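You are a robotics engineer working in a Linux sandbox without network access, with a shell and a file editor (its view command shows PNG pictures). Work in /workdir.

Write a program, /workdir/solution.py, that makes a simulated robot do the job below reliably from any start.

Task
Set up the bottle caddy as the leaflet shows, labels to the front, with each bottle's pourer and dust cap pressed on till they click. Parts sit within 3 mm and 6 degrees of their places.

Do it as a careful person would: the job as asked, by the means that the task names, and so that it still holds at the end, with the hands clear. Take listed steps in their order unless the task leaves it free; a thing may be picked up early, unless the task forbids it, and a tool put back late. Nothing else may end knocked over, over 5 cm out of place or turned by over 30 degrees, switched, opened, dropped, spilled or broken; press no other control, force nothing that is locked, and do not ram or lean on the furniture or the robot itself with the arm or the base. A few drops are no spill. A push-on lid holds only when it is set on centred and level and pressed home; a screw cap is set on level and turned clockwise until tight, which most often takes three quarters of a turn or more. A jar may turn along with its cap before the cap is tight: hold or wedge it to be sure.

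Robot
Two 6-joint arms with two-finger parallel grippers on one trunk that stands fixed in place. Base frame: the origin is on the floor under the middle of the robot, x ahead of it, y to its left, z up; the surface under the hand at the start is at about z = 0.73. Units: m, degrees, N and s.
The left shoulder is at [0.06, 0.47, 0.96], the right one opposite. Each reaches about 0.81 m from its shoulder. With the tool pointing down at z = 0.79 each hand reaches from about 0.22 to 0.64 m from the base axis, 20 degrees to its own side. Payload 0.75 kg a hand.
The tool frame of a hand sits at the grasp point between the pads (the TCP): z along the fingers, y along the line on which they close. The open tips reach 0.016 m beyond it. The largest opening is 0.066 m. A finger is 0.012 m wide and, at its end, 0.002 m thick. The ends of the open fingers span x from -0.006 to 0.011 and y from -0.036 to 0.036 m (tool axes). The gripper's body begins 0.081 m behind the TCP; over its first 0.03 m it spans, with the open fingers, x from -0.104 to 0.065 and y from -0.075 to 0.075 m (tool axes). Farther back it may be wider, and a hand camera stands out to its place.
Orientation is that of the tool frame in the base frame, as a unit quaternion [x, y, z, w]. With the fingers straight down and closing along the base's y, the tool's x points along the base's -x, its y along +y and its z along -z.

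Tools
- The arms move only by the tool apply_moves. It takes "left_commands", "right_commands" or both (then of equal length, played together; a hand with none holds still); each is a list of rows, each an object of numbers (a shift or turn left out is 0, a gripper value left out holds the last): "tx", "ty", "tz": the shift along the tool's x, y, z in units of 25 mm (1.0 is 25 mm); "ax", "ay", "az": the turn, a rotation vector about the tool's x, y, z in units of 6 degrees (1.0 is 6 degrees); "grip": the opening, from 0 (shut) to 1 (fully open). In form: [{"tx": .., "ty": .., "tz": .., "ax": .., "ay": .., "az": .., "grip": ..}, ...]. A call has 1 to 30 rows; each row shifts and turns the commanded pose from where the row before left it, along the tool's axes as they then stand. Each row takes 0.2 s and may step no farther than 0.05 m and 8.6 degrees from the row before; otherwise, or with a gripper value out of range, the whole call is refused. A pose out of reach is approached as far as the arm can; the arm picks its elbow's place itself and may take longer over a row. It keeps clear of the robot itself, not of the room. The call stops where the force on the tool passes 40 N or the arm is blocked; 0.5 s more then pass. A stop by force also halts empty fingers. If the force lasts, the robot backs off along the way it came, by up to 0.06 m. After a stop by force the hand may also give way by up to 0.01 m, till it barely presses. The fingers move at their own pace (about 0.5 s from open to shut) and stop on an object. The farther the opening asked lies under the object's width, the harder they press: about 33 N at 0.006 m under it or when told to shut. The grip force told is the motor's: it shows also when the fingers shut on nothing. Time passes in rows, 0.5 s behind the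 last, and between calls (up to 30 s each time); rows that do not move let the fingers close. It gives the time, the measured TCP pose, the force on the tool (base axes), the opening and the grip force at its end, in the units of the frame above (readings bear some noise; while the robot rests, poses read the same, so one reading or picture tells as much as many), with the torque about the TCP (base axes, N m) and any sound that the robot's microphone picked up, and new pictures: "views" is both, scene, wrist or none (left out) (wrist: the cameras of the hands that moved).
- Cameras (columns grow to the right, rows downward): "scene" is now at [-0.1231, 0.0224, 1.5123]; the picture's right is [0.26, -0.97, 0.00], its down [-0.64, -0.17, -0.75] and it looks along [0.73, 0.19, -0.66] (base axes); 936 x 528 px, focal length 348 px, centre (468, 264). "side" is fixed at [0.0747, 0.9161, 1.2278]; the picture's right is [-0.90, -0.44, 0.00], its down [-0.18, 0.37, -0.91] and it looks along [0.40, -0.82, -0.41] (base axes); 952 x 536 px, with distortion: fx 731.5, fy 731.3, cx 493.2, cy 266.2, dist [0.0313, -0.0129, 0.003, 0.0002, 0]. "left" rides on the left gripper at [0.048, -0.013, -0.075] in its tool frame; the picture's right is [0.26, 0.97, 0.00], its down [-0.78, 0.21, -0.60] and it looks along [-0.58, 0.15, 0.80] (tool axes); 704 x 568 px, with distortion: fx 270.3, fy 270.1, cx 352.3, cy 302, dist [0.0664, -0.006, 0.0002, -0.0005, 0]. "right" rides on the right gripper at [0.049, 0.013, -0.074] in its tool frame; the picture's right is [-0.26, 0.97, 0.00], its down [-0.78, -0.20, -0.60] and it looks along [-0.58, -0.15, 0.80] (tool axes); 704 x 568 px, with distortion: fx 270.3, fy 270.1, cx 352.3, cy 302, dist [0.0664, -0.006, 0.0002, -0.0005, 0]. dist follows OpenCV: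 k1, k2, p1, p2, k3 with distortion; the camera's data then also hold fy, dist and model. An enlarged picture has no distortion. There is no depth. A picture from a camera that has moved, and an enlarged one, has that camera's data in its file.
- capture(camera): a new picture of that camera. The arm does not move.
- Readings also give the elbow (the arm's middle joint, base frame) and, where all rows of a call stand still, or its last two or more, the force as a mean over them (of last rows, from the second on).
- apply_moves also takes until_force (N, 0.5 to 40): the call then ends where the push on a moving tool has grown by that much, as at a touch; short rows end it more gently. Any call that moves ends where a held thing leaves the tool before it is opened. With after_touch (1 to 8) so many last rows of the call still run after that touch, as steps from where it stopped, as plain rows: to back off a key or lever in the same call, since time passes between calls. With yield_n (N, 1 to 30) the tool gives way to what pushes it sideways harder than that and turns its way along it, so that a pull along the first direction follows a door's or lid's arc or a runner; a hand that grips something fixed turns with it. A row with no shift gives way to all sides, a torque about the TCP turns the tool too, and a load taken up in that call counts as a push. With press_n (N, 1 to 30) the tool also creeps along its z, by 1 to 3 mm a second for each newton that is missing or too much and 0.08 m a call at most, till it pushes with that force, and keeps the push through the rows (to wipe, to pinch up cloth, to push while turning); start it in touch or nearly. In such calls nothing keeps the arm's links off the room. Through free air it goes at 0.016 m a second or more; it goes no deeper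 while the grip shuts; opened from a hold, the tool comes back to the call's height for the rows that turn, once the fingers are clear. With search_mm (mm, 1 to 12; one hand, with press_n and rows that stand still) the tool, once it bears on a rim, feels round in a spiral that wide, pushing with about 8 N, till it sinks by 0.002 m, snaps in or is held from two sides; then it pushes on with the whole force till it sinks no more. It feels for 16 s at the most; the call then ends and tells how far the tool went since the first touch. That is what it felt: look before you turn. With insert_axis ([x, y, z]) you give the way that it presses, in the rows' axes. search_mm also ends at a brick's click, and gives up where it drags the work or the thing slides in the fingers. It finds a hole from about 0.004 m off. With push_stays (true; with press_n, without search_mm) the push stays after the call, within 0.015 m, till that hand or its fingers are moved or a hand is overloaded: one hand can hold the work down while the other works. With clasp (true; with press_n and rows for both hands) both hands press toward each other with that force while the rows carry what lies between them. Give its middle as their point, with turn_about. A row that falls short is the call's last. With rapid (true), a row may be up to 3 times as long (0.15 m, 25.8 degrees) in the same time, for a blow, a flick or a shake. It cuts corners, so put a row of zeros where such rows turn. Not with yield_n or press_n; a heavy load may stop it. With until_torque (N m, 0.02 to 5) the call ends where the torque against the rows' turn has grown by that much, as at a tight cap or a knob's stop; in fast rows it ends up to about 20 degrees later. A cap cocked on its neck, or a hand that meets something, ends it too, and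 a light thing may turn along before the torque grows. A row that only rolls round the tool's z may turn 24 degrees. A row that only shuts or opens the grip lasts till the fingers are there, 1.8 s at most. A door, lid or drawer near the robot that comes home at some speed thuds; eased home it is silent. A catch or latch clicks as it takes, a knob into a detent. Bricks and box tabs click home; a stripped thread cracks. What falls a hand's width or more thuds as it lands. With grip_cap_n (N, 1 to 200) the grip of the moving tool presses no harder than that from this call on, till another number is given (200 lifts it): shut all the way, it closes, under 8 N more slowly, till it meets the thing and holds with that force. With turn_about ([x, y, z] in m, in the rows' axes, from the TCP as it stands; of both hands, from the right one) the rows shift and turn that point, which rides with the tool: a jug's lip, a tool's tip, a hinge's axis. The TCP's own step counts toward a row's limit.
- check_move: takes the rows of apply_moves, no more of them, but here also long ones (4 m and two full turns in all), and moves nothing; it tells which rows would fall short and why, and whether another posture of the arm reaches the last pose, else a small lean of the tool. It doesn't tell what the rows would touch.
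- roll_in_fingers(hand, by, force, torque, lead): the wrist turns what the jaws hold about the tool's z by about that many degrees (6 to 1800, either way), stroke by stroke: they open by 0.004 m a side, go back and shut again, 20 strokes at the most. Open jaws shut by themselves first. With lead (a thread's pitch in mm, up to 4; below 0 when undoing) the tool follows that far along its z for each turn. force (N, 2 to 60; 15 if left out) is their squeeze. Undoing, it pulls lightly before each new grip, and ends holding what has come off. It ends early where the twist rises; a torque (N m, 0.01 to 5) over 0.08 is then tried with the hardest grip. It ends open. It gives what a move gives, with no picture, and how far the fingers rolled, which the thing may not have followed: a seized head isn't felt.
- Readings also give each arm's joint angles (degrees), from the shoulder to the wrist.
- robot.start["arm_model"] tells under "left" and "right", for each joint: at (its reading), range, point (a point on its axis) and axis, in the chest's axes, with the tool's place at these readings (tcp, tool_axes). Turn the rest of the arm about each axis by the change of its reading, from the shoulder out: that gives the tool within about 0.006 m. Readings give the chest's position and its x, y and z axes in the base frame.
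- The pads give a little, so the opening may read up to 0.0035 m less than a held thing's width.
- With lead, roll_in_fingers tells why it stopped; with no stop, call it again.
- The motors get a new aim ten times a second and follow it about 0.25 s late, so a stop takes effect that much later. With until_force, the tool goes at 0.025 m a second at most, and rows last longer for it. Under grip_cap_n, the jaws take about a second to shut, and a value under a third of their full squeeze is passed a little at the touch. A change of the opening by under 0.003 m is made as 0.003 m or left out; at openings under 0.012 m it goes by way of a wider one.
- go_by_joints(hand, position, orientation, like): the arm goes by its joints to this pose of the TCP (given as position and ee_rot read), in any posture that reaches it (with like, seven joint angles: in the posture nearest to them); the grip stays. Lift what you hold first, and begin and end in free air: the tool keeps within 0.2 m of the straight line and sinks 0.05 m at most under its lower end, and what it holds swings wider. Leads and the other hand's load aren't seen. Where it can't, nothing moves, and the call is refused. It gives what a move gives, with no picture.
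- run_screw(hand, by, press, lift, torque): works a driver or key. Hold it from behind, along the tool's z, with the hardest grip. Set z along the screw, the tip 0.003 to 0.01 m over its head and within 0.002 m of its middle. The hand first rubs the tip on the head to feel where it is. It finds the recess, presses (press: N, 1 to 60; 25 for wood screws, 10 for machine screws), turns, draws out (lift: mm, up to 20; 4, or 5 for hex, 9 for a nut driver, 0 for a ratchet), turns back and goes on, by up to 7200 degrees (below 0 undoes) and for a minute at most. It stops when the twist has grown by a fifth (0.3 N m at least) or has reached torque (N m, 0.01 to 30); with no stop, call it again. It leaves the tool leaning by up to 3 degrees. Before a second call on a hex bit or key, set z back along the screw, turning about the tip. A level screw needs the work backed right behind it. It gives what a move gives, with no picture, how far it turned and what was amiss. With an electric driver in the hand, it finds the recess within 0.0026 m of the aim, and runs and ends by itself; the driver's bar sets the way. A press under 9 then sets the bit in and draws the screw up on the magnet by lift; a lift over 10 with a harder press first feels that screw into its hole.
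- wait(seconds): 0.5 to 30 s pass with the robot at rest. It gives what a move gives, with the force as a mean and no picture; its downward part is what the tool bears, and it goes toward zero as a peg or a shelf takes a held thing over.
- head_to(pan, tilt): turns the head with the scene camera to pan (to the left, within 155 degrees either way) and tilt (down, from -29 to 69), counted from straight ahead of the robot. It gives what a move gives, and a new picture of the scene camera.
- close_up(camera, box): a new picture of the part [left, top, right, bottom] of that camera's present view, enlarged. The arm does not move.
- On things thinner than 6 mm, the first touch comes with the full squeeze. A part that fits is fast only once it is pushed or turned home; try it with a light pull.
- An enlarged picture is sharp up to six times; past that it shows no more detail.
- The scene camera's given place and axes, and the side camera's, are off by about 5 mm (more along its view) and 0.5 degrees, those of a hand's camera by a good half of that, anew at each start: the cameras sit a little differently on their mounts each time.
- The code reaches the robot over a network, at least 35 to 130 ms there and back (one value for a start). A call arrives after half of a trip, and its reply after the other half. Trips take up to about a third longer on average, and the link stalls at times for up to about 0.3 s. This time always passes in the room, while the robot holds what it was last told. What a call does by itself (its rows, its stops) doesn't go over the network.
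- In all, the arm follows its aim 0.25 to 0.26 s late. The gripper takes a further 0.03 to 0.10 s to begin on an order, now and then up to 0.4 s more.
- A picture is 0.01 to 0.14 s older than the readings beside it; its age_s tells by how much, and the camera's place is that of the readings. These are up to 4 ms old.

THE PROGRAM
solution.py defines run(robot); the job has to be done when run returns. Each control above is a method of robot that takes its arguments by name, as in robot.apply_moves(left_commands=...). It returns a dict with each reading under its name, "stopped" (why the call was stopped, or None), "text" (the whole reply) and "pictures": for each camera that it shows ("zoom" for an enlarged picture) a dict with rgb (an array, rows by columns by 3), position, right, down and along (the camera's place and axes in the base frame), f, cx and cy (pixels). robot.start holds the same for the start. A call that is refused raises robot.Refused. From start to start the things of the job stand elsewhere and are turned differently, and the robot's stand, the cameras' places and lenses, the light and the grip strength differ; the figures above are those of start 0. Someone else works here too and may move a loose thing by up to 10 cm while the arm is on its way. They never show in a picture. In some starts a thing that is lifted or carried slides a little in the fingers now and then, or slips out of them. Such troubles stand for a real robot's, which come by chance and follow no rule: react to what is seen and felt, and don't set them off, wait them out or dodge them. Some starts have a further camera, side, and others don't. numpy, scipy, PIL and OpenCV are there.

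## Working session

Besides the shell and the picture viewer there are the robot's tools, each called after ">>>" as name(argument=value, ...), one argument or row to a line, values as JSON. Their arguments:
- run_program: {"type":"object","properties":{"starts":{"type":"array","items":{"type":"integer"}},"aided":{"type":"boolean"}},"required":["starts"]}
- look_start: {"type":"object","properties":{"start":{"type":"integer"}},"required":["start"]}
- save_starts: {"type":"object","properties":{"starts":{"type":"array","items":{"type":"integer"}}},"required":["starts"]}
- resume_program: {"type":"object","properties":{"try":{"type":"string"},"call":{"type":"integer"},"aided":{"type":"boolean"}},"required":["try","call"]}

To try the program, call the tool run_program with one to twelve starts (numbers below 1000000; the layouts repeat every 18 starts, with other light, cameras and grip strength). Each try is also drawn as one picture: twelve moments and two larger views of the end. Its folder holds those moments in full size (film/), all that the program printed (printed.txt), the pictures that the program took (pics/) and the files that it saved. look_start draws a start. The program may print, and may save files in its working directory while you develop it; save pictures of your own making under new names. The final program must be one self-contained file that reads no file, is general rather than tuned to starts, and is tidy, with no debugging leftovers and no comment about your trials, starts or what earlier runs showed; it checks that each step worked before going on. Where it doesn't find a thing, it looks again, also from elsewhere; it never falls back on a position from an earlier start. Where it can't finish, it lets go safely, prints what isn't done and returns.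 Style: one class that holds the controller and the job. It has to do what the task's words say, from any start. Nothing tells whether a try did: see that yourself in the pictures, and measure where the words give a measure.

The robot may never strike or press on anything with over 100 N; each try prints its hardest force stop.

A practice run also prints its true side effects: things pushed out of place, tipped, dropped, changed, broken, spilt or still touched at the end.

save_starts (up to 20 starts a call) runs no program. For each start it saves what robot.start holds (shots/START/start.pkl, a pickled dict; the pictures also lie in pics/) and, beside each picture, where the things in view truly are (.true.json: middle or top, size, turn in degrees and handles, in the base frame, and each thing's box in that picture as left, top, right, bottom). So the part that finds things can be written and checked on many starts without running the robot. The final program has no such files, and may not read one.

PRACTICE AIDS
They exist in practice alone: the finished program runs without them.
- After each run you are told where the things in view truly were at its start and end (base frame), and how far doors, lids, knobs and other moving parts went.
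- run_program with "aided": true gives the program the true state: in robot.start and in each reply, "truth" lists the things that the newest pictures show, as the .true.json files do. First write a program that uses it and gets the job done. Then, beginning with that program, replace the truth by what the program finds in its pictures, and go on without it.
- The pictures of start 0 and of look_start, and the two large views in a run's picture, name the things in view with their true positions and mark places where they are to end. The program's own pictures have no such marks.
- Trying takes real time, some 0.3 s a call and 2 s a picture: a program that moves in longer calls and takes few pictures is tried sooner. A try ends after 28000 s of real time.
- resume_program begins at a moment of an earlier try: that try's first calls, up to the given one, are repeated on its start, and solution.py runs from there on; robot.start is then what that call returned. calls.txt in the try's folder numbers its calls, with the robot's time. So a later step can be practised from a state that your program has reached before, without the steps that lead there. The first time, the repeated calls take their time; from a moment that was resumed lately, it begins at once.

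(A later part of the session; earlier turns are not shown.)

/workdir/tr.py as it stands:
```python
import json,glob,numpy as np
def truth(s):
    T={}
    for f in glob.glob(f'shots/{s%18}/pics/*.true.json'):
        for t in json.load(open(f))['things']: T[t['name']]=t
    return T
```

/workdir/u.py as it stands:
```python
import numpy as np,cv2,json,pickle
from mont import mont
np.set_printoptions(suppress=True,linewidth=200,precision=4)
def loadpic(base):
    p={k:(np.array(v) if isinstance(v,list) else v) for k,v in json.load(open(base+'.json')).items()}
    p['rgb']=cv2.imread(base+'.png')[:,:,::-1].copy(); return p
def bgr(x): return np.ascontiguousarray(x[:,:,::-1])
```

```bash
cd /workdir && cat exp/mock.py exp/dev.py && cat S.py
```

```text
# kinematic mock: no pictures; fit/find answer from a toy world. usage: mock.py layouts seed faultrate
from S import *
import sys,os,time
import S
W=Record()
def fit(views,shape,expected,doubt,screens):
    t=next(t for t in W.j.things if t.shape is shape); p=W.pose(t.name); d=np.linalg.norm(carry(p,shape.middle)-carry(expected,shape.middle))
    ok=d<14*MM and p[:3,2]@expected[:3,2]>.8
    if ok and not shape.turns: p=frame(p[:3,3],Rotation.align_vectors([p[:3,2]],[expected[:3,2]])[0].as_matrix()@expected[:3,:3])
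    return Record(pose=p if ok else expected,doubt=doubt,sight=1,match=.8 if ok else .2,tint=.9,merit=1.7 if ok else .4)
S.fit=fit; S.read_label=lambda v,p,s:(None,p)
exec(compile(open('exp/dev.py').read(),'exp/dev.py','exec'),vars(S))
class Mock:
    class Refused(Exception): pass
    def __init__(s,l,seed,rate):
        s.start=pickle.load(open('/workdir/shots/0/start.pkl','rb')); s.rng=np.random.default_rng([l,seed]); s.rate=rate; s.t=0
        T=pickle.load(open(RUNS[l]+'/data.pkl','rb'))['T']; s.P={n:(None,truepose(T,n)) for n in NAMES}; s.snapped=set()
        s.cmd={h:read_pose(s.start,h) for h in SIDES}; s.at=dict(s.cmd); s.gap={h:WIDEST for h in SIDES}; s.width={}; W.pose=s.pose; s.events=[]
    def pose(s,n):
        if n in SIDES: return s.at[n]
        b,p=s.P[n]; return p if b is None else s.pose(b)@p
    def held(s,h): return next((t for t in W.j.things if s.P[t.name][0]==h),None)
    def fault(s,k,name):
        if s.rng.random()<s.rate*k: s.events.append(name); S.say('** FAULT',name); return True
    def put(s,t,near,fallen):
        ob=[o for u in W.j.things if u is not t and s.P[u.name][0] is None for o in placed(u.shape.solids,s.pose(u.name))]
        for i in range(300):
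            a=about(EZ,s.rng.uniform(0,7))@about(EY,np.pi/2) if fallen else about(EZ,s.rng.uniform(-.3,.3))@s.pose(t.name)[:3,:3]
            p=resting(t.shape,np.r_[near[:2]+s.rng.uniform(-1,1,2)*(.06+i*3e-4),TABLE],a); c=carry(p,np.vstack([t.shape.corners*k+t.shape.middle*(1-k) for k in np.linspace(0,1,9)]))
            if p[0,3]>.25 and min((np.c_[c,np.ones(len(c))]@o.planes.T).max(1).min() for o in ob)>12*MM: s.P[t.name]=(None,p); return
    def out(s,heard='',stopped=None):
        o=dict(time_s=s.t,heard=heard,stopped=stopped)
        for h in SIDES: o.update({h+'_position':s.at[h][:3,3],h+'_ee_rot':Rotation.from_matrix(s.at[h][:3,:3]).as_quat(),h+'_force':[0,0,0.],h+'_finger_gap':s.gap[h],h+'_grasp_force':33. if s.held(h) or s.gap[h]==0 else 0.})
        return o
    def rest(s,h):
        q=joints_for(h,s.cmd[h]); t=s.held(h); s.at[h]=tool_pose(h,q+SAG[0]+SAG[1]*weight_torques(h,q,0)+weight_torques(h,q,2.*bool(t and t.shape.kind=='bottle'),0)/STIFFNESS-W.j.arms[h].trend*(FRICTION[0]+FRICTION[1]*abs(weight_torques(h,q,0))))
    def go_by_joints(s,hand,position,orientation,like):
        s.cmd[hand]=frame(position,Rotation.from_quat(orientation).as_matrix()); W.j.arms[hand].trend*=0; s.rest(hand); return s.out()
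    def wait(s,seconds): return s.out()
    def apply_moves(s,**a):
        (k,rows),=[(k,r) for k,r in a.items() if k.endswith('commands')]; h=k[:-9]; heard=''; assert 1<=len(rows)<=30; s.t+=.2*len(rows)+.6; before=s.at[h]
        for r in rows:
            v=np.array([r.get(x,0) for x in('tx','ty','tz','ax','ay','az')])*np.repeat([25*MM,6*DEG],3); assert np.linalg.norm(v[:3])<=.05 and np.linalg.norm(v[3:])<=8.6*DEG
            s.cmd[h]=s.cmd[h]@nudged(np.eye(4),v)
        s.rest(h); t=s.held(h); far=np.linalg.norm(s.at[h][:3,3]-before[:3,3])>.1
        if t:
            p=s.pose(t.name); seat=s.pose(t.base.name)@t.seat; over=np.linalg.norm(p[:2,3]-seat[:2,3])<4*MM and p[2,2]>.95
            loose=0 if t.base.name=='caddy' or t.name in s.snapped else 2*MM
            deep=seat[2,3]+loose-p[2,3] if over else TABLE-carry(p,t.shape.corners)[:,2].min()
            if deep>0: s.at[h]=shifted(s.at[h],deep*EZ)
        pr=[f for f in map(sys._getframe,range(7)) if f.f_code.co_name=='press']
        if pr:
            s.at[h]=before; u=t or min((u for u in W.j.things if u.base and u.base.name!='caddy' and s.P[u.name][0]==u.base.name),key=lambda u:np.linalg.norm(s.pose(u.name)[:3,3]-s.at[h][:3,3]))
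            if pr[0].f_locals['force']>17 and u.name not in s.snapped and u.name not in s.width: s.snapped.add(u.name); heard='snap'
        if 'grip' in rows[-1]:
            g=rows[-1]['grip']*WIDEST
            if t and g>t.shape.grasp.width:
                p=s.pose(t.name); s.width.pop(t.name,0)
                if over and p[2,3]-seat[2,3]<8*MM: s.P[t.name]=(t.base.name,t.seat)
                else:
                    if carry(p,t.shape.corners)[:,2].min()>TABLE+5*MM: s.events.append('RELEASED-HIGH '+t.name)
                    s.P[t.name]=(None,p)
                t=None
            elif not t:
                t=next((u for u in W.j.things if u.base and g<u.shape.grasp.width and np.linalg.norm(carry(s.pose(u.name),u.shape.grasp.point)-carry(s.at[h],u.shape.grasp.pads))<7*MM),None)
                if t:
                    s.P[t.name]=(h,inverse(s.at[h])@s.pose(t.name))
                    if t.base.name!='caddy' and s.fault(2,'no snap '+t.name): s.width[t.name]=1
            s.gap[h]=t.shape.grasp.width-1.2*MM if t else g
        elif far and W.j.caddy.pose is not None:
            if t and s.fault(1,'drop '+t.name): s.put(t,s.at[h][:3,3],t.shape.kind!='bottle' or s.rng.random()<.5); s.gap[h]=0; return s.out('thud','the held thing left the tool')
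            if t and s.fault(2,'slide '+t.name): c=frame(t.shape.grasp.pads); s.P[t.name]=(h,nudged(c,np.array([0,0,3*MM,0,8*DEG,0]))@inverse(c)@s.P[t.name][1])
            if s.fault(.2,'stop'): s.cmd[h]=shifted(s.cmd[h],3*MM*EZ); return s.out('','force')
            u=min((u for u in W.j.things[1:] if s.P[u.name][0] is None and 'pourer' not in u.name and u.name!='holder'),key=lambda u:np.linalg.norm(s.pose(u.name)[:2,3]-s.at[h][:2,3]))
            if s.fault(.5,'move '+u.name): s.put(u,s.pose(u.name)[:3,3],False)
        return s.out(heard)
class M(S.J):
    def look(s,c,*a): S.D.V=[{}]; return Record(id=0,camera=c)
    def calibrate(s):
        for h in SIDES: s.swing(h,posture(h,PARK))
        return []
    def find(s,t,views): return W.pose(t.name)
for l in eval(sys.argv[1]):
    S.D.lines=[]; S.D.n=0; t0=time.time(); m=Mock(l,int(sys.argv[2]),float(sys.argv[3])); j=W.j=S.D.job=M(S.Spy(m)); S.print=lambda *a:S.say('PRINT',*a)
    try: j.run()
    except Exception: import traceback; print(traceback.format_exc()[-900:])
    open(f'/tmp/mock{l}.txt','w').write('\n'.join(S.D.lines)+'\n')
    bad=[t.name for t in j.things if t.base and (m.P[t.name][0]!=t.base.name or t.base.name!='caddy' and t.name not in m.snapped)]
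    sb=[x.split('SETBACK')[1] for x in S.D.lines if 'SETBACK' in x]
    print(l,'OK' if not bad else f'BAD {len(bad)}',S.D.n,'calls',len(sb),'setbacks',*([m.events[:8],list(dict.fromkeys(sb))[-3:]] if bad or any('HIGH' in e for e in m.events) else [len(m.events),'faults']),round(time.time()-t0),'s',flush=True)

import pickle,time,re,traceback,sys
np.set_printoptions(suppress=True,linewidth=200,precision=1,sign=' ')
U6=np.r_[[MM]*3,[DEG]*3]
NAMES={'caddy':'bottle caddy','holder':'pourer holder','leaflet':'leaflet','green bottle':'square vermouth bottle','red bottle':'square red bitter bottle','yellow bottle':'square pimento dram bottle','large measure':'large thimble measure','small measure':'small thimble measure',**{c+' pourer':c+' pourer' for c in('green','red','yellow')},**{c+' cap':c+' dust cap' for c in('green','red','yellow')}}
def pack(v):
    d=dict(vars(v)); d['screens']=[]; d['rgb']=cv2.imencode('.jpg',v.rgb,[cv2.IMWRITE_JPEG_QUALITY,95,cv2.IMWRITE_JPEG_SAMPLING_FACTOR,cv2.IMWRITE_JPEG_SAMPLING_FACTOR_444])[1]; return d
D=Record(V=[],log=[],fits=[],lines=[],depth=0,T={},n=0,t=0,states=[],job=None)
def f1(v): return '['+' '.join('%.1f'%x for x in np.ravel(v))+']'
def say(*a): D.lines.append(f'{D.n:4d} {D.t:5.0f} '+' '*D.depth+' '.join(f1(x) if isinstance(x,np.ndarray) else '%.2f'%x if isinstance(x,(float,np.floating)) else str(x) for x in a))
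class Spy:
    def __init__(s,r): s.r=r; s.start=r.start; s.Refused=r.Refused
    def __getattr__(s,k):
        def f(**a):
            o=getattr(s.r,k)(**a); D.n+=1; D.t=o.get('time_s',D.t)
            for t in o.get('truth') or []: D.T[t['name']]=dict(t,call=D.n)
            D.log.append((D.n,k,{x:y for x,y in o.items() if x not in('pictures','truth')}))
            for x in('heard','stopped'):
                if o.get(x): say('>>',x,o[x])
            return o
        return f
_fit=fit
def fit(views,shape,expected,doubt,screens):
    r=_fit(views,shape,expected,doubt,screens); j=D.job
    n=next((t.name for t in j.things if t.shape is shape),'plain bottle'); f=sys._getframe(1)
    while f.f_code.co_name not in('confirm','check_hold','survey','find','level','inspect','glance'): f=f.f_back
    why=f.f_code.co_name; why=f.f_back.f_back.f_code.co_name if why=='confirm' else why
    D.fits.append(dict(call=D.n,name=n,why=why,views=[v.id for v in views],expected=expected,doubt=doubt,r=r and vars(r),things={**{t.name:t.pose for t in j.things if t.pose is not None},**{a.held.thing.name:j.tool(h)@a.held.pose for h,a in j.arms.items() if a.held}},truth=D.T.get(NAMES.get(n))))
    if why not in('survey','find','level','glance') or (why in('survey','glance') and r and r.merit<1):
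        t=D.T.get(NAMES.get(n)); tx=['true-fit',(np.array(t['centre'])-carry(r.pose,shape.middle))/MM,'yaw %.0f tilt %.0f'%(wrap(t['yaw']*DEG-np.arctan2(r.pose[1,0],r.pose[0,0]))/DEG*(shape.turns>0),t['tilt'])] if t and r and D.n-t['call']<3 else []
        say('fit#%d'%(len(D.fits)-1),why,n,*([difference(r.pose,expected)/U6,'m',r.match,'t',r.tint,'s',r.sight] if r else ['none']),*tx)
    return r
def traced(name,quiet=False):
    inner=getattr(CaddyJob,name)
    def f(s,*a,**k):
        if not quiet: say(name,*[x if isinstance(x,str) else x.name for x in a if isinstance(x,str) or hasattr(x,'name')])
        D.depth+=not quiet
        try: return inner(s,*a,**k)
        except Setback as e:
            if not hasattr(e,'said'): e.said=1; say('!! SETBACK',e)
            raise
        finally: D.depth-=not quiet
    setattr(CaddyJob,name,f)
for _n in('pick','insert','set_down','press_home','put_aside','back_off','enter','press'): traced(_n)
for _n in('confirm','advance','survey','calibrate'): traced(_n,True)
class J(CaddyJob):
    def look(s,*a):
        v=super().look(*a); v.id=len(D.V); v.call=D.n; D.V.append(pack(v)); return v
    def find(s,t,views):
        n=len(D.fits); p=super().find(t,views); r=next((f['r'] for f in D.fits[n:] if f['r'] and f['r']['pose'] is p),None)
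        say('find',t.name,f'#{n}-{len(D.fits)}',*(['NONE'] if p is None else [p[:3,3]/MM,'up',p[2,2],'m',r and r['match'],'t',r and r['tint']])); return p
    def settle(s,h,pose,point,*a,**k):
        n=D.n; r=super().settle(h,pose,point,*a,**k); k.get('tries') or say('settle',D.n-n,(carry(s.tool(h),point)-carry(pose,point))/MM,difference(s.tool(h),pose)[3:]/DEG,'tilt %.0f'%(np.arctan2(-pose[2,0],-pose[2,2])/DEG),'q3 %.0f'%(s.joints(h)[2]/DEG)); return r
    def drive(s,h,*a,**k):
        super().drive(h,*a,**k); f=sys._getframe(1)
        while f.f_code.co_name in('follow','slide') or f.f_code.co_name=='settle' and f.f_locals.get('tries',1)==1: f=f.f_back
        w=f.f_code.co_name; arm=s.arms[h]
        if w=='press': say('at',(carry(s.tool(h),f.f_locals['point'])-f.f_locals['start'])/MM,'push',f.f_locals.get('force'),'F',np.array(s.reply[h+'_force']),'gap',s.gap(h)/MM)
        if w in('enter','land','wiggle'): say(w,((s.tool(h)@arm.held.pose)[:3,3]-f.f_locals['pose'][:3,3])/MM,'F',np.array(s.reply[h+'_force']),'gap',s.gap(h)/MM)
    def grip(s,h,g):
        super().grip(h,g)
        if g==0:
            say('shut',s.gap(h)/MM,s.reply[h+'_grasp_force']); t=sys._getframe(1).f_locals['thing']; s.close_looks([h],(t.shape,t.pose)); D.V[-1].update(ref=t.name,stood=t.pose,truth=D.T.get(NAMES[t.name]))
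    def survey(s,*a):
        D.states.append(dict(call=D.n,things={t.name:{k:v for k,v in vars(t).items() if k not in('shape','base')} for t in s.things},span=list(s.span),arms={h:{k:(v.copy() if hasattr(v,'copy') else v) for k,v in vars(a).items() if k!='held'} for h,a in s.arms.items()}))
        return super().survey(*a)
def run(robot):
    t0=time.time(); j=D.job=J(Spy(robot))
    try: j.run()
    except Exception: say(traceback.format_exc()); print(traceback.format_exc()[-120:])
    print('calls',D.n,'sim',D.t,'real',round(time.time()-t0),'cpu',round(time.process_time()))
    open('log.txt','w').write('\n'.join(D.lines)+'\n')
    pickle.dump(dict(V=D.V,log=D.log,fits=D.fits,states=D.states,errors=j.errors,cameras={c:pack(v) for c,v in j.cameras.items()}),open('data.pkl','wb'))
import glob
from u import *
for _f in sorted(glob.glob('/workdir/src/*.py')): exec(compile(open(_f).read(),_f,'exec'))
def loadlog(run):
    L=pickle.load(open(run+'/log.pkl','rb'))
    V=[]
    for e in L:
        if e['pic'] is None: continue
        v=make_view(e['pic'],'scene' if e['tag'].startswith('scene') else e['h'],e['r']); v.tag=e['tag']; v.r=e['r']; V.append(v)
    return V
def showerr(e):
    for h in SIDES: print(' ',h,'z',np.round(e[h][ZEROS]/DEG,2),'shift',np.round(e[h][SHIFT]/MM,1),'mount',np.round(e[h][MOUNT][:3]/MM,1),np.round(e[h][MOUNT][3:]/DEG,2))
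    print('  scene',np.round(e['scene'][:3]/MM,1),np.round(e['scene'][3:]/DEG,2))
U6=np.r_[[MM]*3,[DEG]*3]
def calibrated(run):
    V=loadlog(run); e,P=pickle.load(open(run+'/err.pkl','rb'))
    for v in V: v.pose=camera_pose(v,e[v.camera])
    return V,e,P
def rectify(v,pose,o,a,b,ra,rb,s=3,grid=20,lines=True):
    A,B=np.meshgrid(np.arange(ra[0],ra[1],1/s),np.arange(rb[0],rb[1],1/s*np.sign(rb[1]-rb[0])))
    P=carry(pose,(np.array(o)+A[...,None]*np.array(a)+B[...,None]*np.array(b))*MM)
    im=cv2.remap(bgr(v.rgb),project(v,P).astype(np.float32),None,cv2.INTER_CUBIC); im=(255*(im/255)**.65).astype(np.uint8); ov=im.copy()
    for x in range(-400,400,grid):
        X=int((x-ra[0])*s); Y=int((x-rb[0])*s*np.sign(rb[1]-rb[0]))
        cv2.line(ov,(X,0),(X,9999 if lines else 8),(0,255,0)); cv2.line(ov,(0,Y),(9999 if lines else 8,Y),(0,255,0))
        for i in(im,ov): cv2.putText(i,str(x),(X+1,12),0,.35,(255,255,0)); cv2.putText(i,str(x),(1,Y-1),0,.35,(255,255,0))
    return cv2.addWeighted(im,.7,ov,.3,0)
import tr
def tpose(t):
    return frame([*t['centre'][:2],t['foot_top_z'][0]],about(EZ,t['yaw']*DEG))
def draw(v,shape,pose,screens=(),im=None,col=(0,255,0)):
    im=bgr(v.rgb) if im is None else im
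    for p in outline(v,shape,pose,screens).pixels: cv2.circle(im,(int(p[0]*16),int(p[1]*16)),9,col,-1,cv2.LINE_AA,4)
    return im
def gauged(s):
    V,e,P=calibrated(f'runs/007_start{s}'); T=tr.truth(s); G=tpose(T['bottle caddy'])@inverse(pickle.load(open(f'runs/007_start{s}/caddy.pkl','rb')))
    for v in V: v.pose=G@v.pose
    return V,T,carry(G,P)
def sideview(v,p,r,z,s,grid,lines=True):
    d=unit((v.pose[:3,3]-p)*[1,1,0]); return rectify(v,frame(p),[0,0,0],np.cross(EZ,d),EZ,(-r,r),z,s,grid,lines)
RUNS={int(p.split('start')[1])%18:p for p in sorted(glob.glob('/workdir/runs/00[89]_start*'))}
def load(l,cal=True):
    D=pickle.load(open(RUNS[l]+'/data.pkl','rb')); V=[Record(**d) for d in D['V']]
    for v in V: v.rgb=cv2.imdecode(v.rgb,1)
    if cal:
        e,P,n=pickle.load(open(RUNS[l]+'/err.pkl','rb'))
        j=Record(errors=e,cameras={c:Record(white=np.full(3,170.)) for c in e})
        for v in V: CaddyJob.aimed(j,v)
        return V,D['T'],e,P,D['log']
    return V,D['T']
def draw(v,shape,pose,screens=[],im=None,col=(0,255,0),k=1):
    im=cv2.resize(bgr(v.rgb),None,fx=k,fy=k,interpolation=cv2.INTER_CUBIC) if im is None else im
    o=outline(v,shape,pose,screens)
    for p in ((o.pixels+.5)*k-.5 if o else []): cv2.circle(im,(int(p[0]*16),int(p[1]*16)),9,col,-1,cv2.LINE_AA,4)
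    return im
def crop(v,shape,pose,screens=[],size=240,grow=1.35,dots=True):
    p=project(v,carry(pose,shape.corners)); c=(p.min(0)+p.max(0))/2; k=size/(np.ptp(p,axis=0).max()*grow)
    im=cv2.warpAffine(bgr(v.rgb),np.c_[np.eye(2)*k,size/2-k*c],(size,size),flags=cv2.INTER_CUBIC); im=(255*(im/255)**.7).astype(np.uint8)
    o=outline(v,shape,pose,screens)
    for p in ((o.pixels-c)*k+size/2 if o and dots else []): cv2.circle(im,(int(p[0]*16),int(p[1]*16)),7,(255,255,0),-1,cv2.LINE_AA,4)
    return im
NAMES={'caddy':'bottle caddy','holder':'pourer holder','leaflet':'leaflet','green bottle':'square vermouth bottle','red bottle':'square red bitter bottle','yellow bottle':'square pimento dram bottle','large measure':'large thimble measure','small measure':'small thimble measure',**{c+' pourer':c+' pourer' for c in('green','red','yellow')},**{c+' cap':c+' dust cap' for c in('green','red','yellow')}}
COL=dict(green=GREEN,red=RED,yellow=YELLOW)
SH={'caddy':caddy_shape(),'holder':holder_shape(),'leaflet':leaflet_shape(),'large measure':measure_shape(17.5,40),'small measure':measure_shape(14.5,31)}
for c,k in COL.items(): SH.update({c+' bottle':bottle_shape(k),c+' pourer':pourer_shape(k),c+' cap':cap_shape(k)})
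def truepose(T,n):
    t=T[NAMES[n]]
    if n=='leaflet': return tpose(t)@frame([0,-.1,0])
    if t['tilt']>45: return frame(t['centre'],about(EZ,t['yaw']*DEG)@about(EY,t['tilt']*DEG))@frame(-SH[n].middle)
    return tpose(t)
def balance(V):
    pts=grid(np.linspace(.25,.6,15),np.linspace(-.35,.35,29),[TABLE])
    for c in('scene','left','right'):
        vs=[v for v in V if v.camera==c]
        w=np.median(np.vstack([sample(v.rgb,project(v,pts)[None])[0][in_sight(v,pts,[])] for v in vs]),axis=0)/WOOD
        for v in vs: v.white=w
def G(l):
    V,T,e,P,log=load(l); balance(V); g=pickle.load(open(RUNS[l]+'/gauge.pkl','rb'))
    for v in V: v.pose=g@v.pose; v.screens=placed(v.screens,g)
    return V,{n:truepose(T,n) for n in NAMES if NAMES[n] in T},carry(g,P)
def others(TP,n): return [s for k in TP if k!=n for s in placed(SH[k].solids,TP[k])]
def data(run):
    D=pickle.load(open(glob.glob(f'/workdir/runs/{run}*')[0]+'/data.pkl','rb')); D['V']=[Record(**d) for d in D['V']]
    for v in D['V']:
        v.rgb=cv2.imdecode(v.rgb,1); CaddyJob.aimed(Record(errors=D['errors'],cameras={v.camera:v}),v)
    return Record(**D)
class R_:
    def __init__(s,run):
        s.__dict__.update(pickle.load(open(glob.glob(f'/workdir/runs/{run}')[0]+'/data.pkl','rb'))); s.c={}
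    def view(s,i):
        if i not in s.c:
            v=Record(**s.V[i]); v.rgb=cv2.imdecode(v.rgb,1); s.c[i]=CaddyJob.aimed(Record(errors=s.errors,cameras={c:Record(**d) for c,d in s.cameras.items()}),v)
        return s.c[i]
    def fit(s,k):
        f=Record(**s.fits[k]); f.V=[s.view(i) for i in f.views]; f.shape=SH.get(f.name) or bottle_shape(); f.screens=others(f.things,f.name); f.r=f.r and Record(**f.r); return f
    def show(s,*ks,size=380,cols=4,most=2,grow=1.3,dots=True):
        ims=[]
        for k in ks:
            f=s.fit(k); p=f.r.pose if f.r else f.expected
            ims+=[crop(v,f.shape,p,f.screens,size,grow,dots) for v in (f.V if len(f.V)<=most else [e.view for e in outlines(f.V,f.shape,p,f.screens,most)])]
        mont(ims,cols,1,'v/a.png')
```

```bash
cd /workdir && tail -n 60 runs/016_start122/log.txt | cut -c1-220; ls runs/016_start122
```

```text
 491   840  fit#449 inspect red pourer [-0.6 -0.8 0.3 0.0 -0.0 0.3] m 0.66 t 0.84 s 0.57 true-fit [-0.1 0.2 -0.5] yaw -0 tilt 0
 491   840  fit#450 inspect red pourer [-0.7 -0.9 0.4 0.0 -0.0 4.5] m 0.68 t 0.84 s 0.56 true-fit [-0.0 0.3 -0.6] yaw -0 tilt 0
 491   840  fit#451 inspect red cap [0.2 0.2 -0.6 0.0 -0.0 -6.8] m 0.82 t 0.95 s 1.00 true-fit [-0.3 0.0 -0.9] yaw -0 tilt 0
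 491   840  fit#452 inspect red cap [0.3 0.3 -0.7 0.0 -0.0 -1.1] m 0.82 t 0.95 s 1.00 true-fit [-0.4 -0.1 -0.8] yaw -0 tilt 0
 495   847 pick yellow cap
 499   855  fit#467 pick yellow cap [-0.2 0.5 0.1 0.0 -0.0 -0.1] m 0.80 t 0.97 s 1.00 true-fit [-1.5 1.4 -1.2] yaw -0 tilt 90
 499   855  fit#468 pick yellow cap [-0.3 0.2 0.1 0.0 -0.0 -0.2] m 0.63 t 0.97 s 1.00 true-fit [-1.3 1.5 -1.2] yaw 0 tilt 90
 499   855  fit#469 pick yellow cap [-0.2 0.5 0.1 0.0 -0.0 -0.1] m 0.80 t 0.97 s 1.00 true-fit [-1.5 1.3 -1.2] yaw -0 tilt 90
 499   855  fit#470 pick yellow cap [-0.3 0.2 0.1 0.0 -0.0 -0.2] m 0.63 t 0.97 s 1.00 true-fit [-1.3 1.5 -1.2] yaw 0 tilt 90
 501   859  settle 2 [0.8 0.8 -0.4] [-0.3 -0.5 0.1] tilt -27 q3 79
 502   860  settle 1 [0.5 0.5 0.9] [-0.4 -0.4 0.1] tilt -27 q3 79
 503   861  shut 13.90 32.50
 505   864 insert right
 509   873  fit#471 check_hold yellow cap [0.7 -0.1 0.4 -0.0 -0.0 -0.1] m 0.60 t 0.96 s 0.50 true-fit [-1.7 0.4 -0.8] yaw 0 tilt 0
 509   873  fit#472 check_hold yellow cap [1.8 -0.3 0.5 -0.1 -0.2 -0.1] m 0.75 t 0.95 s 0.50 true-fit [-2.8 0.7 -0.9] yaw 0 tilt 0
 509   873  fit#473 check_hold yellow cap [5.6 -1.3 -0.6 0.6 3.9 -0.0] m 0.82 t 0.95 s 0.50 true-fit [-7.5 1.7 0.2] yaw 0 tilt 0
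 509   873  fit#474 line_up yellow pourer [1.8 -0.9 0.1 0.0 -0.0 0.1] m 0.79 t 0.69 s 0.51 true-fit [-2.7 0.7 0.2] yaw -0 tilt 0
 509   873  fit#475 line_up yellow pourer [2.3 -1.1 0.0 0.0 0.0 5.9] m 0.83 t 0.67 s 0.56 true-fit [-3.1 0.9 0.3] yaw -0 tilt 0
 509   873  enter right
 514   878   settle 5 [0.3 -0.7 -2.1] [-0.5 -0.1 -0.4] tilt 63 q3 57
 524   888   settle 10 [0.6 0.1 -4.1] [-0.1 0.1 0.2] tilt 63 q3 59
 525   890   enter [1.1 -0.0 17.6] F [-0.9 -1.2 3.9] gap 13.90
 526   891   enter [1.3 -0.5 16.1] F [1.1 2.7 4.9] gap 13.90
 527   892   enter [1.1 -0.7 12.5] F [-0.6 1.8 5.3] gap 13.90
 528   893   enter [-0.4 0.5 10.0] F [0.5 2.5 3.1] gap 13.90
 529   894   enter [-0.4 0.8 8.4] F [0.7 2.6 4.6] gap 13.90
 530   895   wiggle [1.0 -0.2 4.7] F [-2.7 -4.0 3.2] gap 13.90
 531   896   land [1.1 -0.5 1.6] F [-5.0 -5.1 4.2] gap 13.90
 531   896  press right
 532   898   at [-0.4 0.2 -0.3] push 12.00 F [-8.8 -14.2 9.3] gap 13.90
 533   898   at [-0.5 0.2 -0.4] push 14.00 F [-7.0 -11.0 9.6] gap 13.90
 534   900   at [-0.4 0.3 -0.4] push 16.00 F [-8.5 -12.5 12.5] gap 13.90
 535   900   at [-0.3 0.1 -0.5] push 18.00 F [6.0 12.0 15.2] gap 13.90
 536   902   at [-0.3 0.1 -0.5] push 20.00 F [3.4 7.0 16.6] gap 13.90
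 537   902   >> heard snap
 537   902   at [-0.3 0.3 -1.4] push 22.00 F [7.0 12.5 19.5] gap 13.90
 542   908  fit#476 inspect yellow pourer [-0.8 0.2 -0.1 0.0 -0.0 1.1] m 0.83 t 0.67 s 0.29 true-fit [-2.9 0.5 0.3] yaw -0 tilt 0
 542   908  fit#477 inspect yellow pourer [-0.9 0.3 -0.1 0.0 -0.0 0.8] m 0.85 t 0.68 s 0.28 true-fit [-2.7 0.5 0.3] yaw -0 tilt 0
 543   908  !! SETBACK the yellow pourer isn't where it was
 543   908 back_off
 548   917 find yellow pourer #490-491 [548.6 -38.3 847.3] up 1.00 m 0.41 t 0.85
 548   917 find yellow cap #491-492 [549.5 -38.5 903.8] up 1.00 m 0.67 t 0.97
 548   917 pick green cap
 548   917  !! SETBACK no grip brings the green cap to its place
 548   917 back_off
 551   917 pick green cap
 551   917  !! SETBACK no grip brings the green cap to its place
 551   917 back_off
 554   917 pick green cap
 554   917  !! SETBACK no grip brings the green cap to its place
 554   917 back_off
 557   917 pick green cap
 557   917  !! SETBACK no grip brings the green cap to its place
 557   917 back_off
 560   917 pick green cap
 560   917  !! SETBACK no grip brings the green cap to its place
 560   917 back_off
 563   917 pick green cap
 563   917  !! SETBACK no grip brings the green cap to its place
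 563   917 back_off
calls.txt
data.pkl
film.png
log.txt
printed.txt
solution.py
```

```bash
cd /workdir && grep -n -E "green cap|pick |set_down|put_aside|SETBACK|heard" runs/016_start122/log.txt | cut -c1-170 | head -90; cat runs/016_start122/printed.txt | tail -30
```

```text
12:  96   191 find green cap #74-96 [662.1 -336.1 737.8] up -0.00 m 0.56 t 0.99
15: 101   191 pick yellow bottle
16: 105   284  fit#153 pick yellow bottle [0.3 -0.6 0.1 0.0 0.0 -1.2] m 0.52 t 0.76 s 0.82 true-fit [-0.4 0.8 0.1] yaw -1 tilt 0
17: 105   284  fit#154 pick yellow bottle [0.3 -0.6 0.1 0.0 0.0 -1.3] m 0.51 t 0.76 s 0.82 true-fit [-0.4 0.8 0.1] yaw -1 tilt 0
42: 141   332 pick red bottle
43: 145   340  fit#178 pick red bottle [0.1 -0.4 -0.4 -0.0 0.0 0.3] m 0.55 t 0.90 s 0.73 true-fit [-0.2 0.8 0.5] yaw -1 tilt 0
44: 145   340  fit#179 pick red bottle [0.1 -0.4 -0.4 -0.0 0.0 0.1] m 0.55 t 0.90 s 0.75 true-fit [-0.2 0.8 0.5] yaw -1 tilt 0
67: 184   391 pick green bottle
68: 188   399  fit#203 pick green bottle [-0.2 0.1 -0.2 -0.0 0.0 0.7] m 0.71 t 0.71 s 1.00 true-fit [0.1 -0.4 0.1] yaw -0 tilt 0
69: 188   399  fit#204 pick green bottle [-0.2 0.1 -0.2 -0.0 0.0 0.7] m 0.71 t 0.71 s 1.00 true-fit [0.1 -0.4 0.1] yaw -0 tilt 0
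94: 225   447 pick green pourer
95: 229   456  fit#228 pick green pourer [-1.2 0.8 0.1 0.0 0.0 -1.2] m 0.72 t 0.88 s 1.00 true-fit [-2.0 -0.1 1.1] yaw -0 tilt 0
96: 229   456  fit#229 pick green pourer [-1.2 0.8 0.1 -0.0 0.0 1.4] m 0.72 t 0.90 s 1.00 true-fit [-1.9 -0.1 1.0] yaw -0 tilt 0
100: 239   471 set_down right
110: 255   492  fit#233 set_down green pourer [2.9 2.4 -0.4 -0.0 -0.0 5.4] m 0.78 t 0.83 s 1.00 true-fit [-1.9 0.6 0.4] yaw -0 tilt 0
111: 255   492  fit#234 set_down green pourer [3.0 2.5 -0.5 -0.0 0.0 -3.5] m 0.78 t 0.84 s 1.00 true-fit [-2.0 0.5 0.5] yaw -0 tilt 0
112: 259   498 pick green pourer
113: 264   508  fit#249 pick green pourer [-0.6 -0.9 0.2 -0.0 -0.0 -2.8] m 0.51 t 0.85 s 1.00 true-fit [-1.4 1.5 0.1] yaw -0 tilt 0
114: 264   508  fit#250 pick green pourer [-0.6 -0.9 0.3 -0.0 0.0 3.2] m 0.53 t 0.85 s 1.00 true-fit [-1.3 1.5 0.1] yaw -0 tilt 0
142: 301   557   >> heard snap
148: 310   569 pick red pourer
149: 314   577  fit#274 pick red pourer [-0.6 0.1 0.3 -0.0 0.0 -5.2] m 0.67 t 0.87 s 0.88 true-fit [-1.3 -0.5 -0.0] yaw -0 tilt 0
150: 314   577  fit#275 pick red pourer [-0.6 0.2 0.3 -0.0 0.0 4.9] m 0.67 t 0.90 s 0.88 true-fit [-1.3 -0.5 -0.0] yaw -0 tilt 0
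178: 345   620   >> heard snap
184: 355   633 pick yellow pourer
185: 359   641  fit#299 pick yellow pourer [-3.1 0.4 0.4 -0.0 -0.0 3.8] m 0.63 t 0.90 s 1.00 true-fit [-0.9 0.7 1.6] yaw -0 tilt 0
186: 359   641  fit#300 pick yellow pourer [-3.1 0.4 0.3 -0.0 -0.0 -1.3] m 0.63 t 0.89 s 1.00 true-fit [-0.8 0.7 1.6] yaw -0 tilt 0
214: 389   682   >> heard snap
220: 398   695 pick green cap
221: 402   704  fit#324 pick green cap [-0.7 -0.1 -0.1 -0.0 0.0 -2.8] m 0.64 t 0.98 s 1.00 true-fit [-1.4 0.2 -0.8] yaw 0 tilt 90
222: 402   704  fit#325 pick green cap [-1.3 0.8 -0.5 0.0 -0.0 -2.3] m 0.42 t 0.98 s 1.00 true-fit [-1.6 0.0 -0.3] yaw -0 tilt 90
223: 402   704  fit#326 pick green cap [-0.7 -0.1 -0.1 -0.0 0.0 -2.8] m 0.63 t 0.98 s 1.00 true-fit [-1.4 0.2 -0.7] yaw 0 tilt 90
224: 402   704  fit#327 pick green cap [-1.3 0.8 -0.5 0.0 -0.0 -2.3] m 0.42 t 0.98 s 1.00 true-fit [-1.5 0.0 -0.3] yaw -0 tilt 90
228: 410   714 set_down right
229: 414   724  fit#328 check_hold green cap [0.2 0.0 -0.1 0.1 -0.2 0.2] m 0.69 t 0.97 s 0.59 true-fit [-0.4 1.1 -0.4] yaw 0 tilt 90
230: 414   724  fit#329 check_hold green cap [0.2 0.1 -0.4 0.6 -0.6 0.2] m 0.67 t 0.97 s 0.59 true-fit [-0.5 1.1 -0.3] yaw 0 tilt 90
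231: 414   724  fit#330 check_hold green cap [0.2 0.1 -0.6 1.4 -1.6 0.2] m 0.64 t 0.97 s 0.60 true-fit [-0.4 1.1 -0.3] yaw 0 tilt 90
238: 427   739  fit#331 set_down green cap [1.2 6.4 -0.3 0.0 -0.0 -0.3] m 0.71 t 0.98 s 1.00 true-fit [-1.3 1.6 -0.2] yaw 0 tilt 90
239: 427   739  fit#332 set_down green cap [1.2 6.1 -0.7 0.0 -0.0 -0.5] m 0.59 t 0.98 s 1.00 true-fit [-1.1 1.9 0.2] yaw 0 tilt 90
240: 427   739  fit#333 set_down green cap [1.3 6.5 -0.4 0.0 -0.0 -0.3] m 0.70 t 0.98 s 1.00 true-fit [-1.3 1.5 -0.1] yaw 0 tilt 90
241: 427   739  fit#334 set_down green cap [1.2 6.1 -0.7 0.0 -0.0 -0.6] m 0.60 t 0.98 s 1.00 true-fit [-1.1 1.8 0.2] yaw 0 tilt 90
242: 431   747 pick green cap
243: 435   756  fit#349 pick green cap [0.6 0.2 0.0 -0.0 0.0 0.9] m 0.00 t 0.02 s 1.00 true-fit [-33.7 41.3 -0.2] yaw -0 tilt 90
244: 435   756  fit#350 pick green cap [0.2 -0.2 -0.0 0.0 -0.0 -1.3] m 0.00 t 0.02 s 1.00 true-fit [-33.2 41.6 -0.2] yaw 0 tilt 90
245: 435   756  fit#351 pick green cap [2.2 0.9 0.0 -0.0 0.0 -0.3] m 0.00 t 0.02 s 1.00 true-fit [-35.5 40.8 -0.2] yaw -0 tilt 90
246: 435   756  fit#352 pick green cap [11.2 9.2 0.0 -0.0 0.0 -4.4] m 0.01 t 0.04 s 0.71 true-fit [-43.8 31.8 -0.2] yaw 0 tilt 90
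247: 436   756  !! SETBACK the green cap isn't where it was
249: 442   766 find green cap #366-406 NONE
250: 447   780 find green cap #406-428 [238.7 34.3 738.6] up 0.00 m 0.48 t 0.97
251: 447   780 pick green cap
252: 447   780  !! SETBACK no grip brings the green cap to its place
254: 450   780 pick red cap
255: 454   790  fit#442 pick red cap [-0.2 -0.2 0.5 -0.0 0.0 -3.0] m 0.73 t 0.97 s 1.00 true-fit [-1.5 1.4 -0.8] yaw -0 tilt 0
256: 454   790  fit#443 pick red cap [-0.2 -0.3 0.4 -0.0 0.0 -1.5] m 0.72 t 0.97 s 1.00 true-fit [-1.5 1.5 -0.8] yaw -0 tilt 0
277: 486   835   >> heard snap
283: 495   847 pick yellow cap
284: 499   855  fit#467 pick yellow cap [-0.2 0.5 0.1 0.0 -0.0 -0.1] m 0.80 t 0.97 s 1.00 true-fit [-1.5 1.4 -1.2] yaw -0 tilt 90
285: 499   855  fit#468 pick yellow cap [-0.3 0.2 0.1 0.0 -0.0 -0.2] m 0.63 t 0.97 s 1.00 true-fit [-1.3 1.5 -1.2] yaw 0 tilt 90
286: 499   855  fit#469 pick yellow cap [-0.2 0.5 0.1 0.0 -0.0 -0.1] m 0.80 t 0.97 s 1.00 true-fit [-1.5 1.3 -1.2] yaw -0 tilt 90
287: 499   855  fit#470 pick yellow cap [-0.3 0.2 0.1 0.0 -0.0 -0.2] m 0.63 t 0.97 s 1.00 true-fit [-1.3 1.5 -1.2] yaw 0 tilt 90
313: 537   902   >> heard snap
317: 543   908  !! SETBACK the yellow pourer isn't where it was
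321: 548   917 pick green cap
322: 548   917  !! SETBACK no grip brings the green cap to its place
324: 551   917 pick green cap
325: 551   917  !! SETBACK no grip brings the green cap to its place
327: 554   917 pick green cap
328: 554   917  !! SETBACK no grip brings the green cap to its place
330: 557   917 pick green cap
331: 557   917  !! SETBACK no grip brings the green cap to its place
333: 560   917 pick green cap
334: 560   917  !! SETBACK no grip brings the green cap to its place
336: 563   917 pick green cap
337: 563   917  !! SETBACK no grip brings the green cap to its place
Trying again: the green cap isn't where it was.
Trying again: no grip brings the green cap to its place.
Trying again: the yellow pourer isn't where it was.
Trying again: no grip brings the green cap to its place.
Trying again: no grip brings the green cap to its place.
Trying again: no grip brings the green cap to its place.
Trying again: no grip brings the green cap to its place.
Trying again: no grip brings the green cap to its place.
Trying again: no grip brings the green cap to its place.
Not done: green cap, large measure, small measure.
calls 566 sim 917.3 real 1204 cpu 139
```

View /workdir/runs/016_start122/film.png

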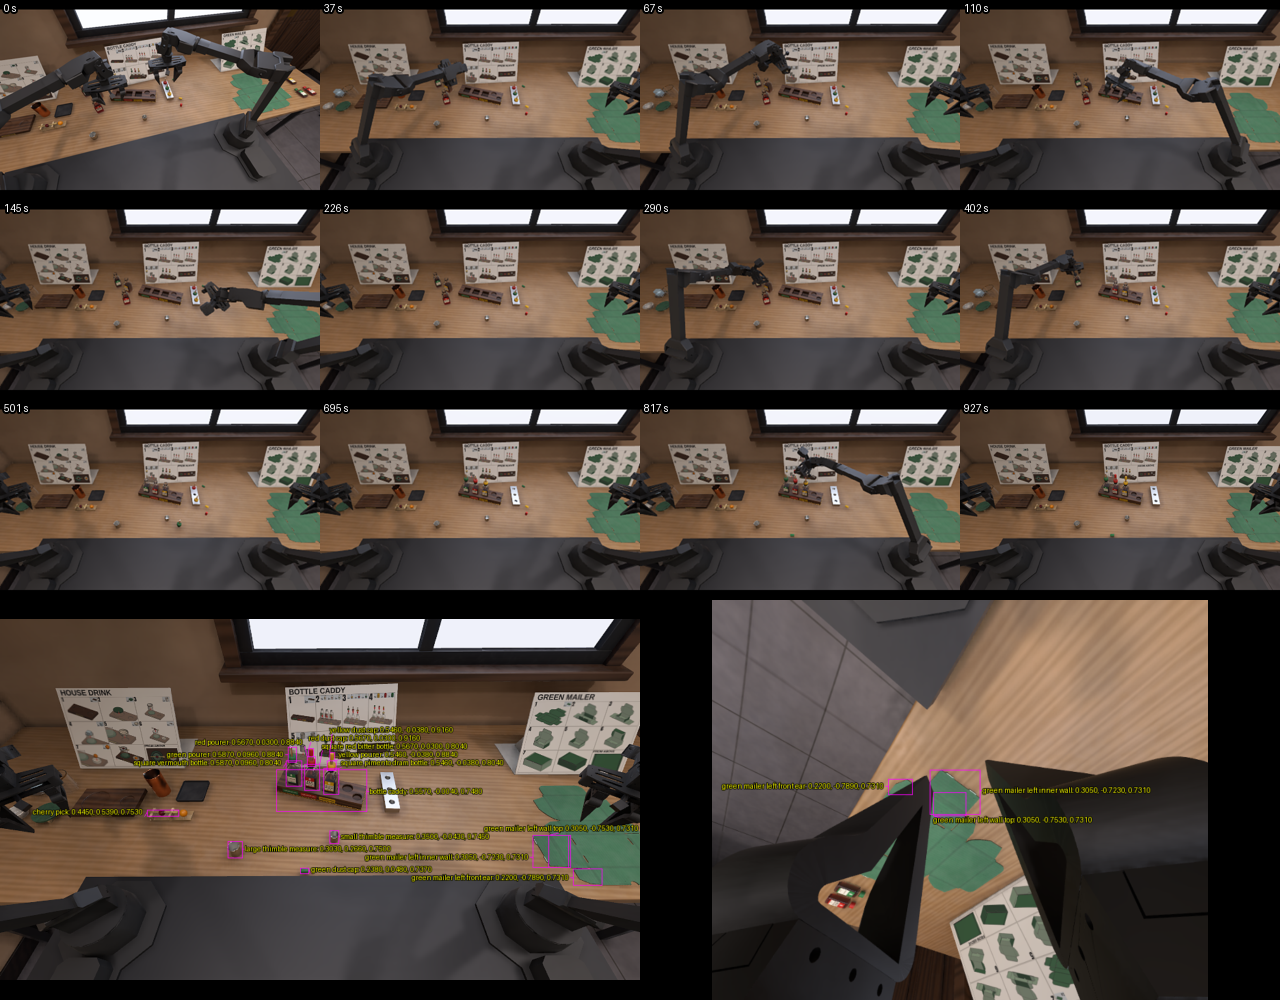

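```bash
cd /workdir && for d in runs/01[456]_*; do echo "$(basename $d): $(grep -E 'SETBACK|stopped|heard' $d/log.txt | grep -v 'heard snap' | sed -E 's/^ *[0-9]+ +[0-9]+ +//; s/!! SETBACK //' | cut -c1-70 | uniq -c | head -5 | tr -s ' ' | tr '\n' ';')"; done; cat exp/h2.py | head -30
```

```text
014_start108: 
014_start109: 
014_start110: 
014_start111: 
014_start113: 
014_start114: 
014_start115: 
014_start116: 
014_start117: 
014_start119: 
014_start120: 
014_start121: 
015_start108:  2 the green bottle isn't where it was; 2 the caddy isn't where it was; 1 the green bottle isn't where it was; 1 the small measure isn't where it was;
015_start109:  1 the small measure isn't where it was; 1 the caddy isn't where it was;
015_start111: 
015_start112:  5 the large measure isn't where it was;
015_start113:  2 the caddy isn't where it was; 1 the green cap isn't where it was;
015_start116:  1 the green bottle isn't where it was; 1 the red cap isn't where it was;
015_start119: 
015_start121:  1 the large measure isn't where it was;
016_start122:  1 the green cap isn't where it was; 1 no grip brings the green cap to its place; 1 the yellow pourer isn't where it was; 6 no grip brings the green cap to its place;
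016_start123: 
016_start124: 
016_start125:  1 the green cap isn't where it was; 1 the yellow pourer isn't where it was;
016_start128: 
016_start132:  1 the small measure isn't where it was; 2 the caddy isn't where it was; 1 the large measure isn't where it was;
016_start133: 
016_start135:  6 the green pourer isn't where it was;
016_start136:  1 >> stopped stopped in row 7 (left hand): the held thing left the tool;; 1 the left arm stopped: stopped in row 7 (left hand): the held thing lef; 7 no grip brings the yellow bottle to its place;
016_start138:  2 the yellow pourer isn't where it was; 2 the red pourer isn't where it was; 1 the yellow cap isn't where it was; 1 the yellow pourer isn't where it was; 6 the red pourer isn't where it was;
# slide between the reference picture and the hover picture, from the wrist camera alone
from S import *
import sys
for r in sorted(sum((glob.glob(f'runs/{p}*') for p in sys.argv[1:]),[])):
    R=R_(r[5:]); seen=set(); out=[]
    for k,f in enumerate(R.fits):
        if f['why']!='check_hold' or f['call'] in seen: continue
        seen.add(f['call']); f=R.fit(k); v=f.V[0]; i=max(i for i in range(v.id) if R.V[i].get('ref')==f.name); w=R.view(i)
        tool=lambda v:tool_pose(v.camera,true_joints(v.camera,v.readings[v.camera],R.errors[v.camera]))
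        g=inverse(tool(v))@f.expected; res=[]
        for x in(w,v):
            t=tool(x); pose=t@g; L=lever(pose[:3,3]-carry(t,f.shape.grasp.pads))
            o=fit([x],f.shape,pose,L@(spread((2,.4,2),(.4,2,.4),t[:3,:3])+spread(0,(0,0,1),pose[:3,:3]))@L.T,[])
            if o: res.append((inverse(t)@o.pose,o.match)); g=res[0][0]
        if len(res)<2: continue
        d=np.r_[(carry(res[1][0],f.shape.grasp.point)-carry(res[0][0],f.shape.grasp.point))/MM,difference(res[1][0],res[0][0])[3:]/DEG]
        if np.linalg.norm(d[:3])>.8 or abs(d[4])>1.5: print(r[-3:],f.call,f'#{k}',i,v.id,f.name,d.round(1),'m %.2f %.2f'%(res[0][1],res[1][1]),'gap %.1f %.1f'%(w.gaps[w.camera]/MM,v.gaps[v.camera]/MM))grep: runs/014_start108/log.txt: No such file or directory
grep: runs/014_start109/log.txt: No such file or directory
grep: runs/014_start110/log.txt: No such file or directory
grep: runs/014_start111/log.txt: No such file or directory
grep: runs/014_start113/log.txt: No such file or directory
grep: runs/014_start114/log.txt: No such file or directory
grep: runs/014_start115/log.txt: No such file or directory
grep: runs/014_start116/log.txt: No such file or directory
grep: runs/014_start117/log.txt: No such file or directory
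grep: runs/014_start119/log.txt: No such file or directory
grep: runs/014_start120/log.txt: No such file or directory
grep: runs/014_start121/log.txt: No such file or directory
```

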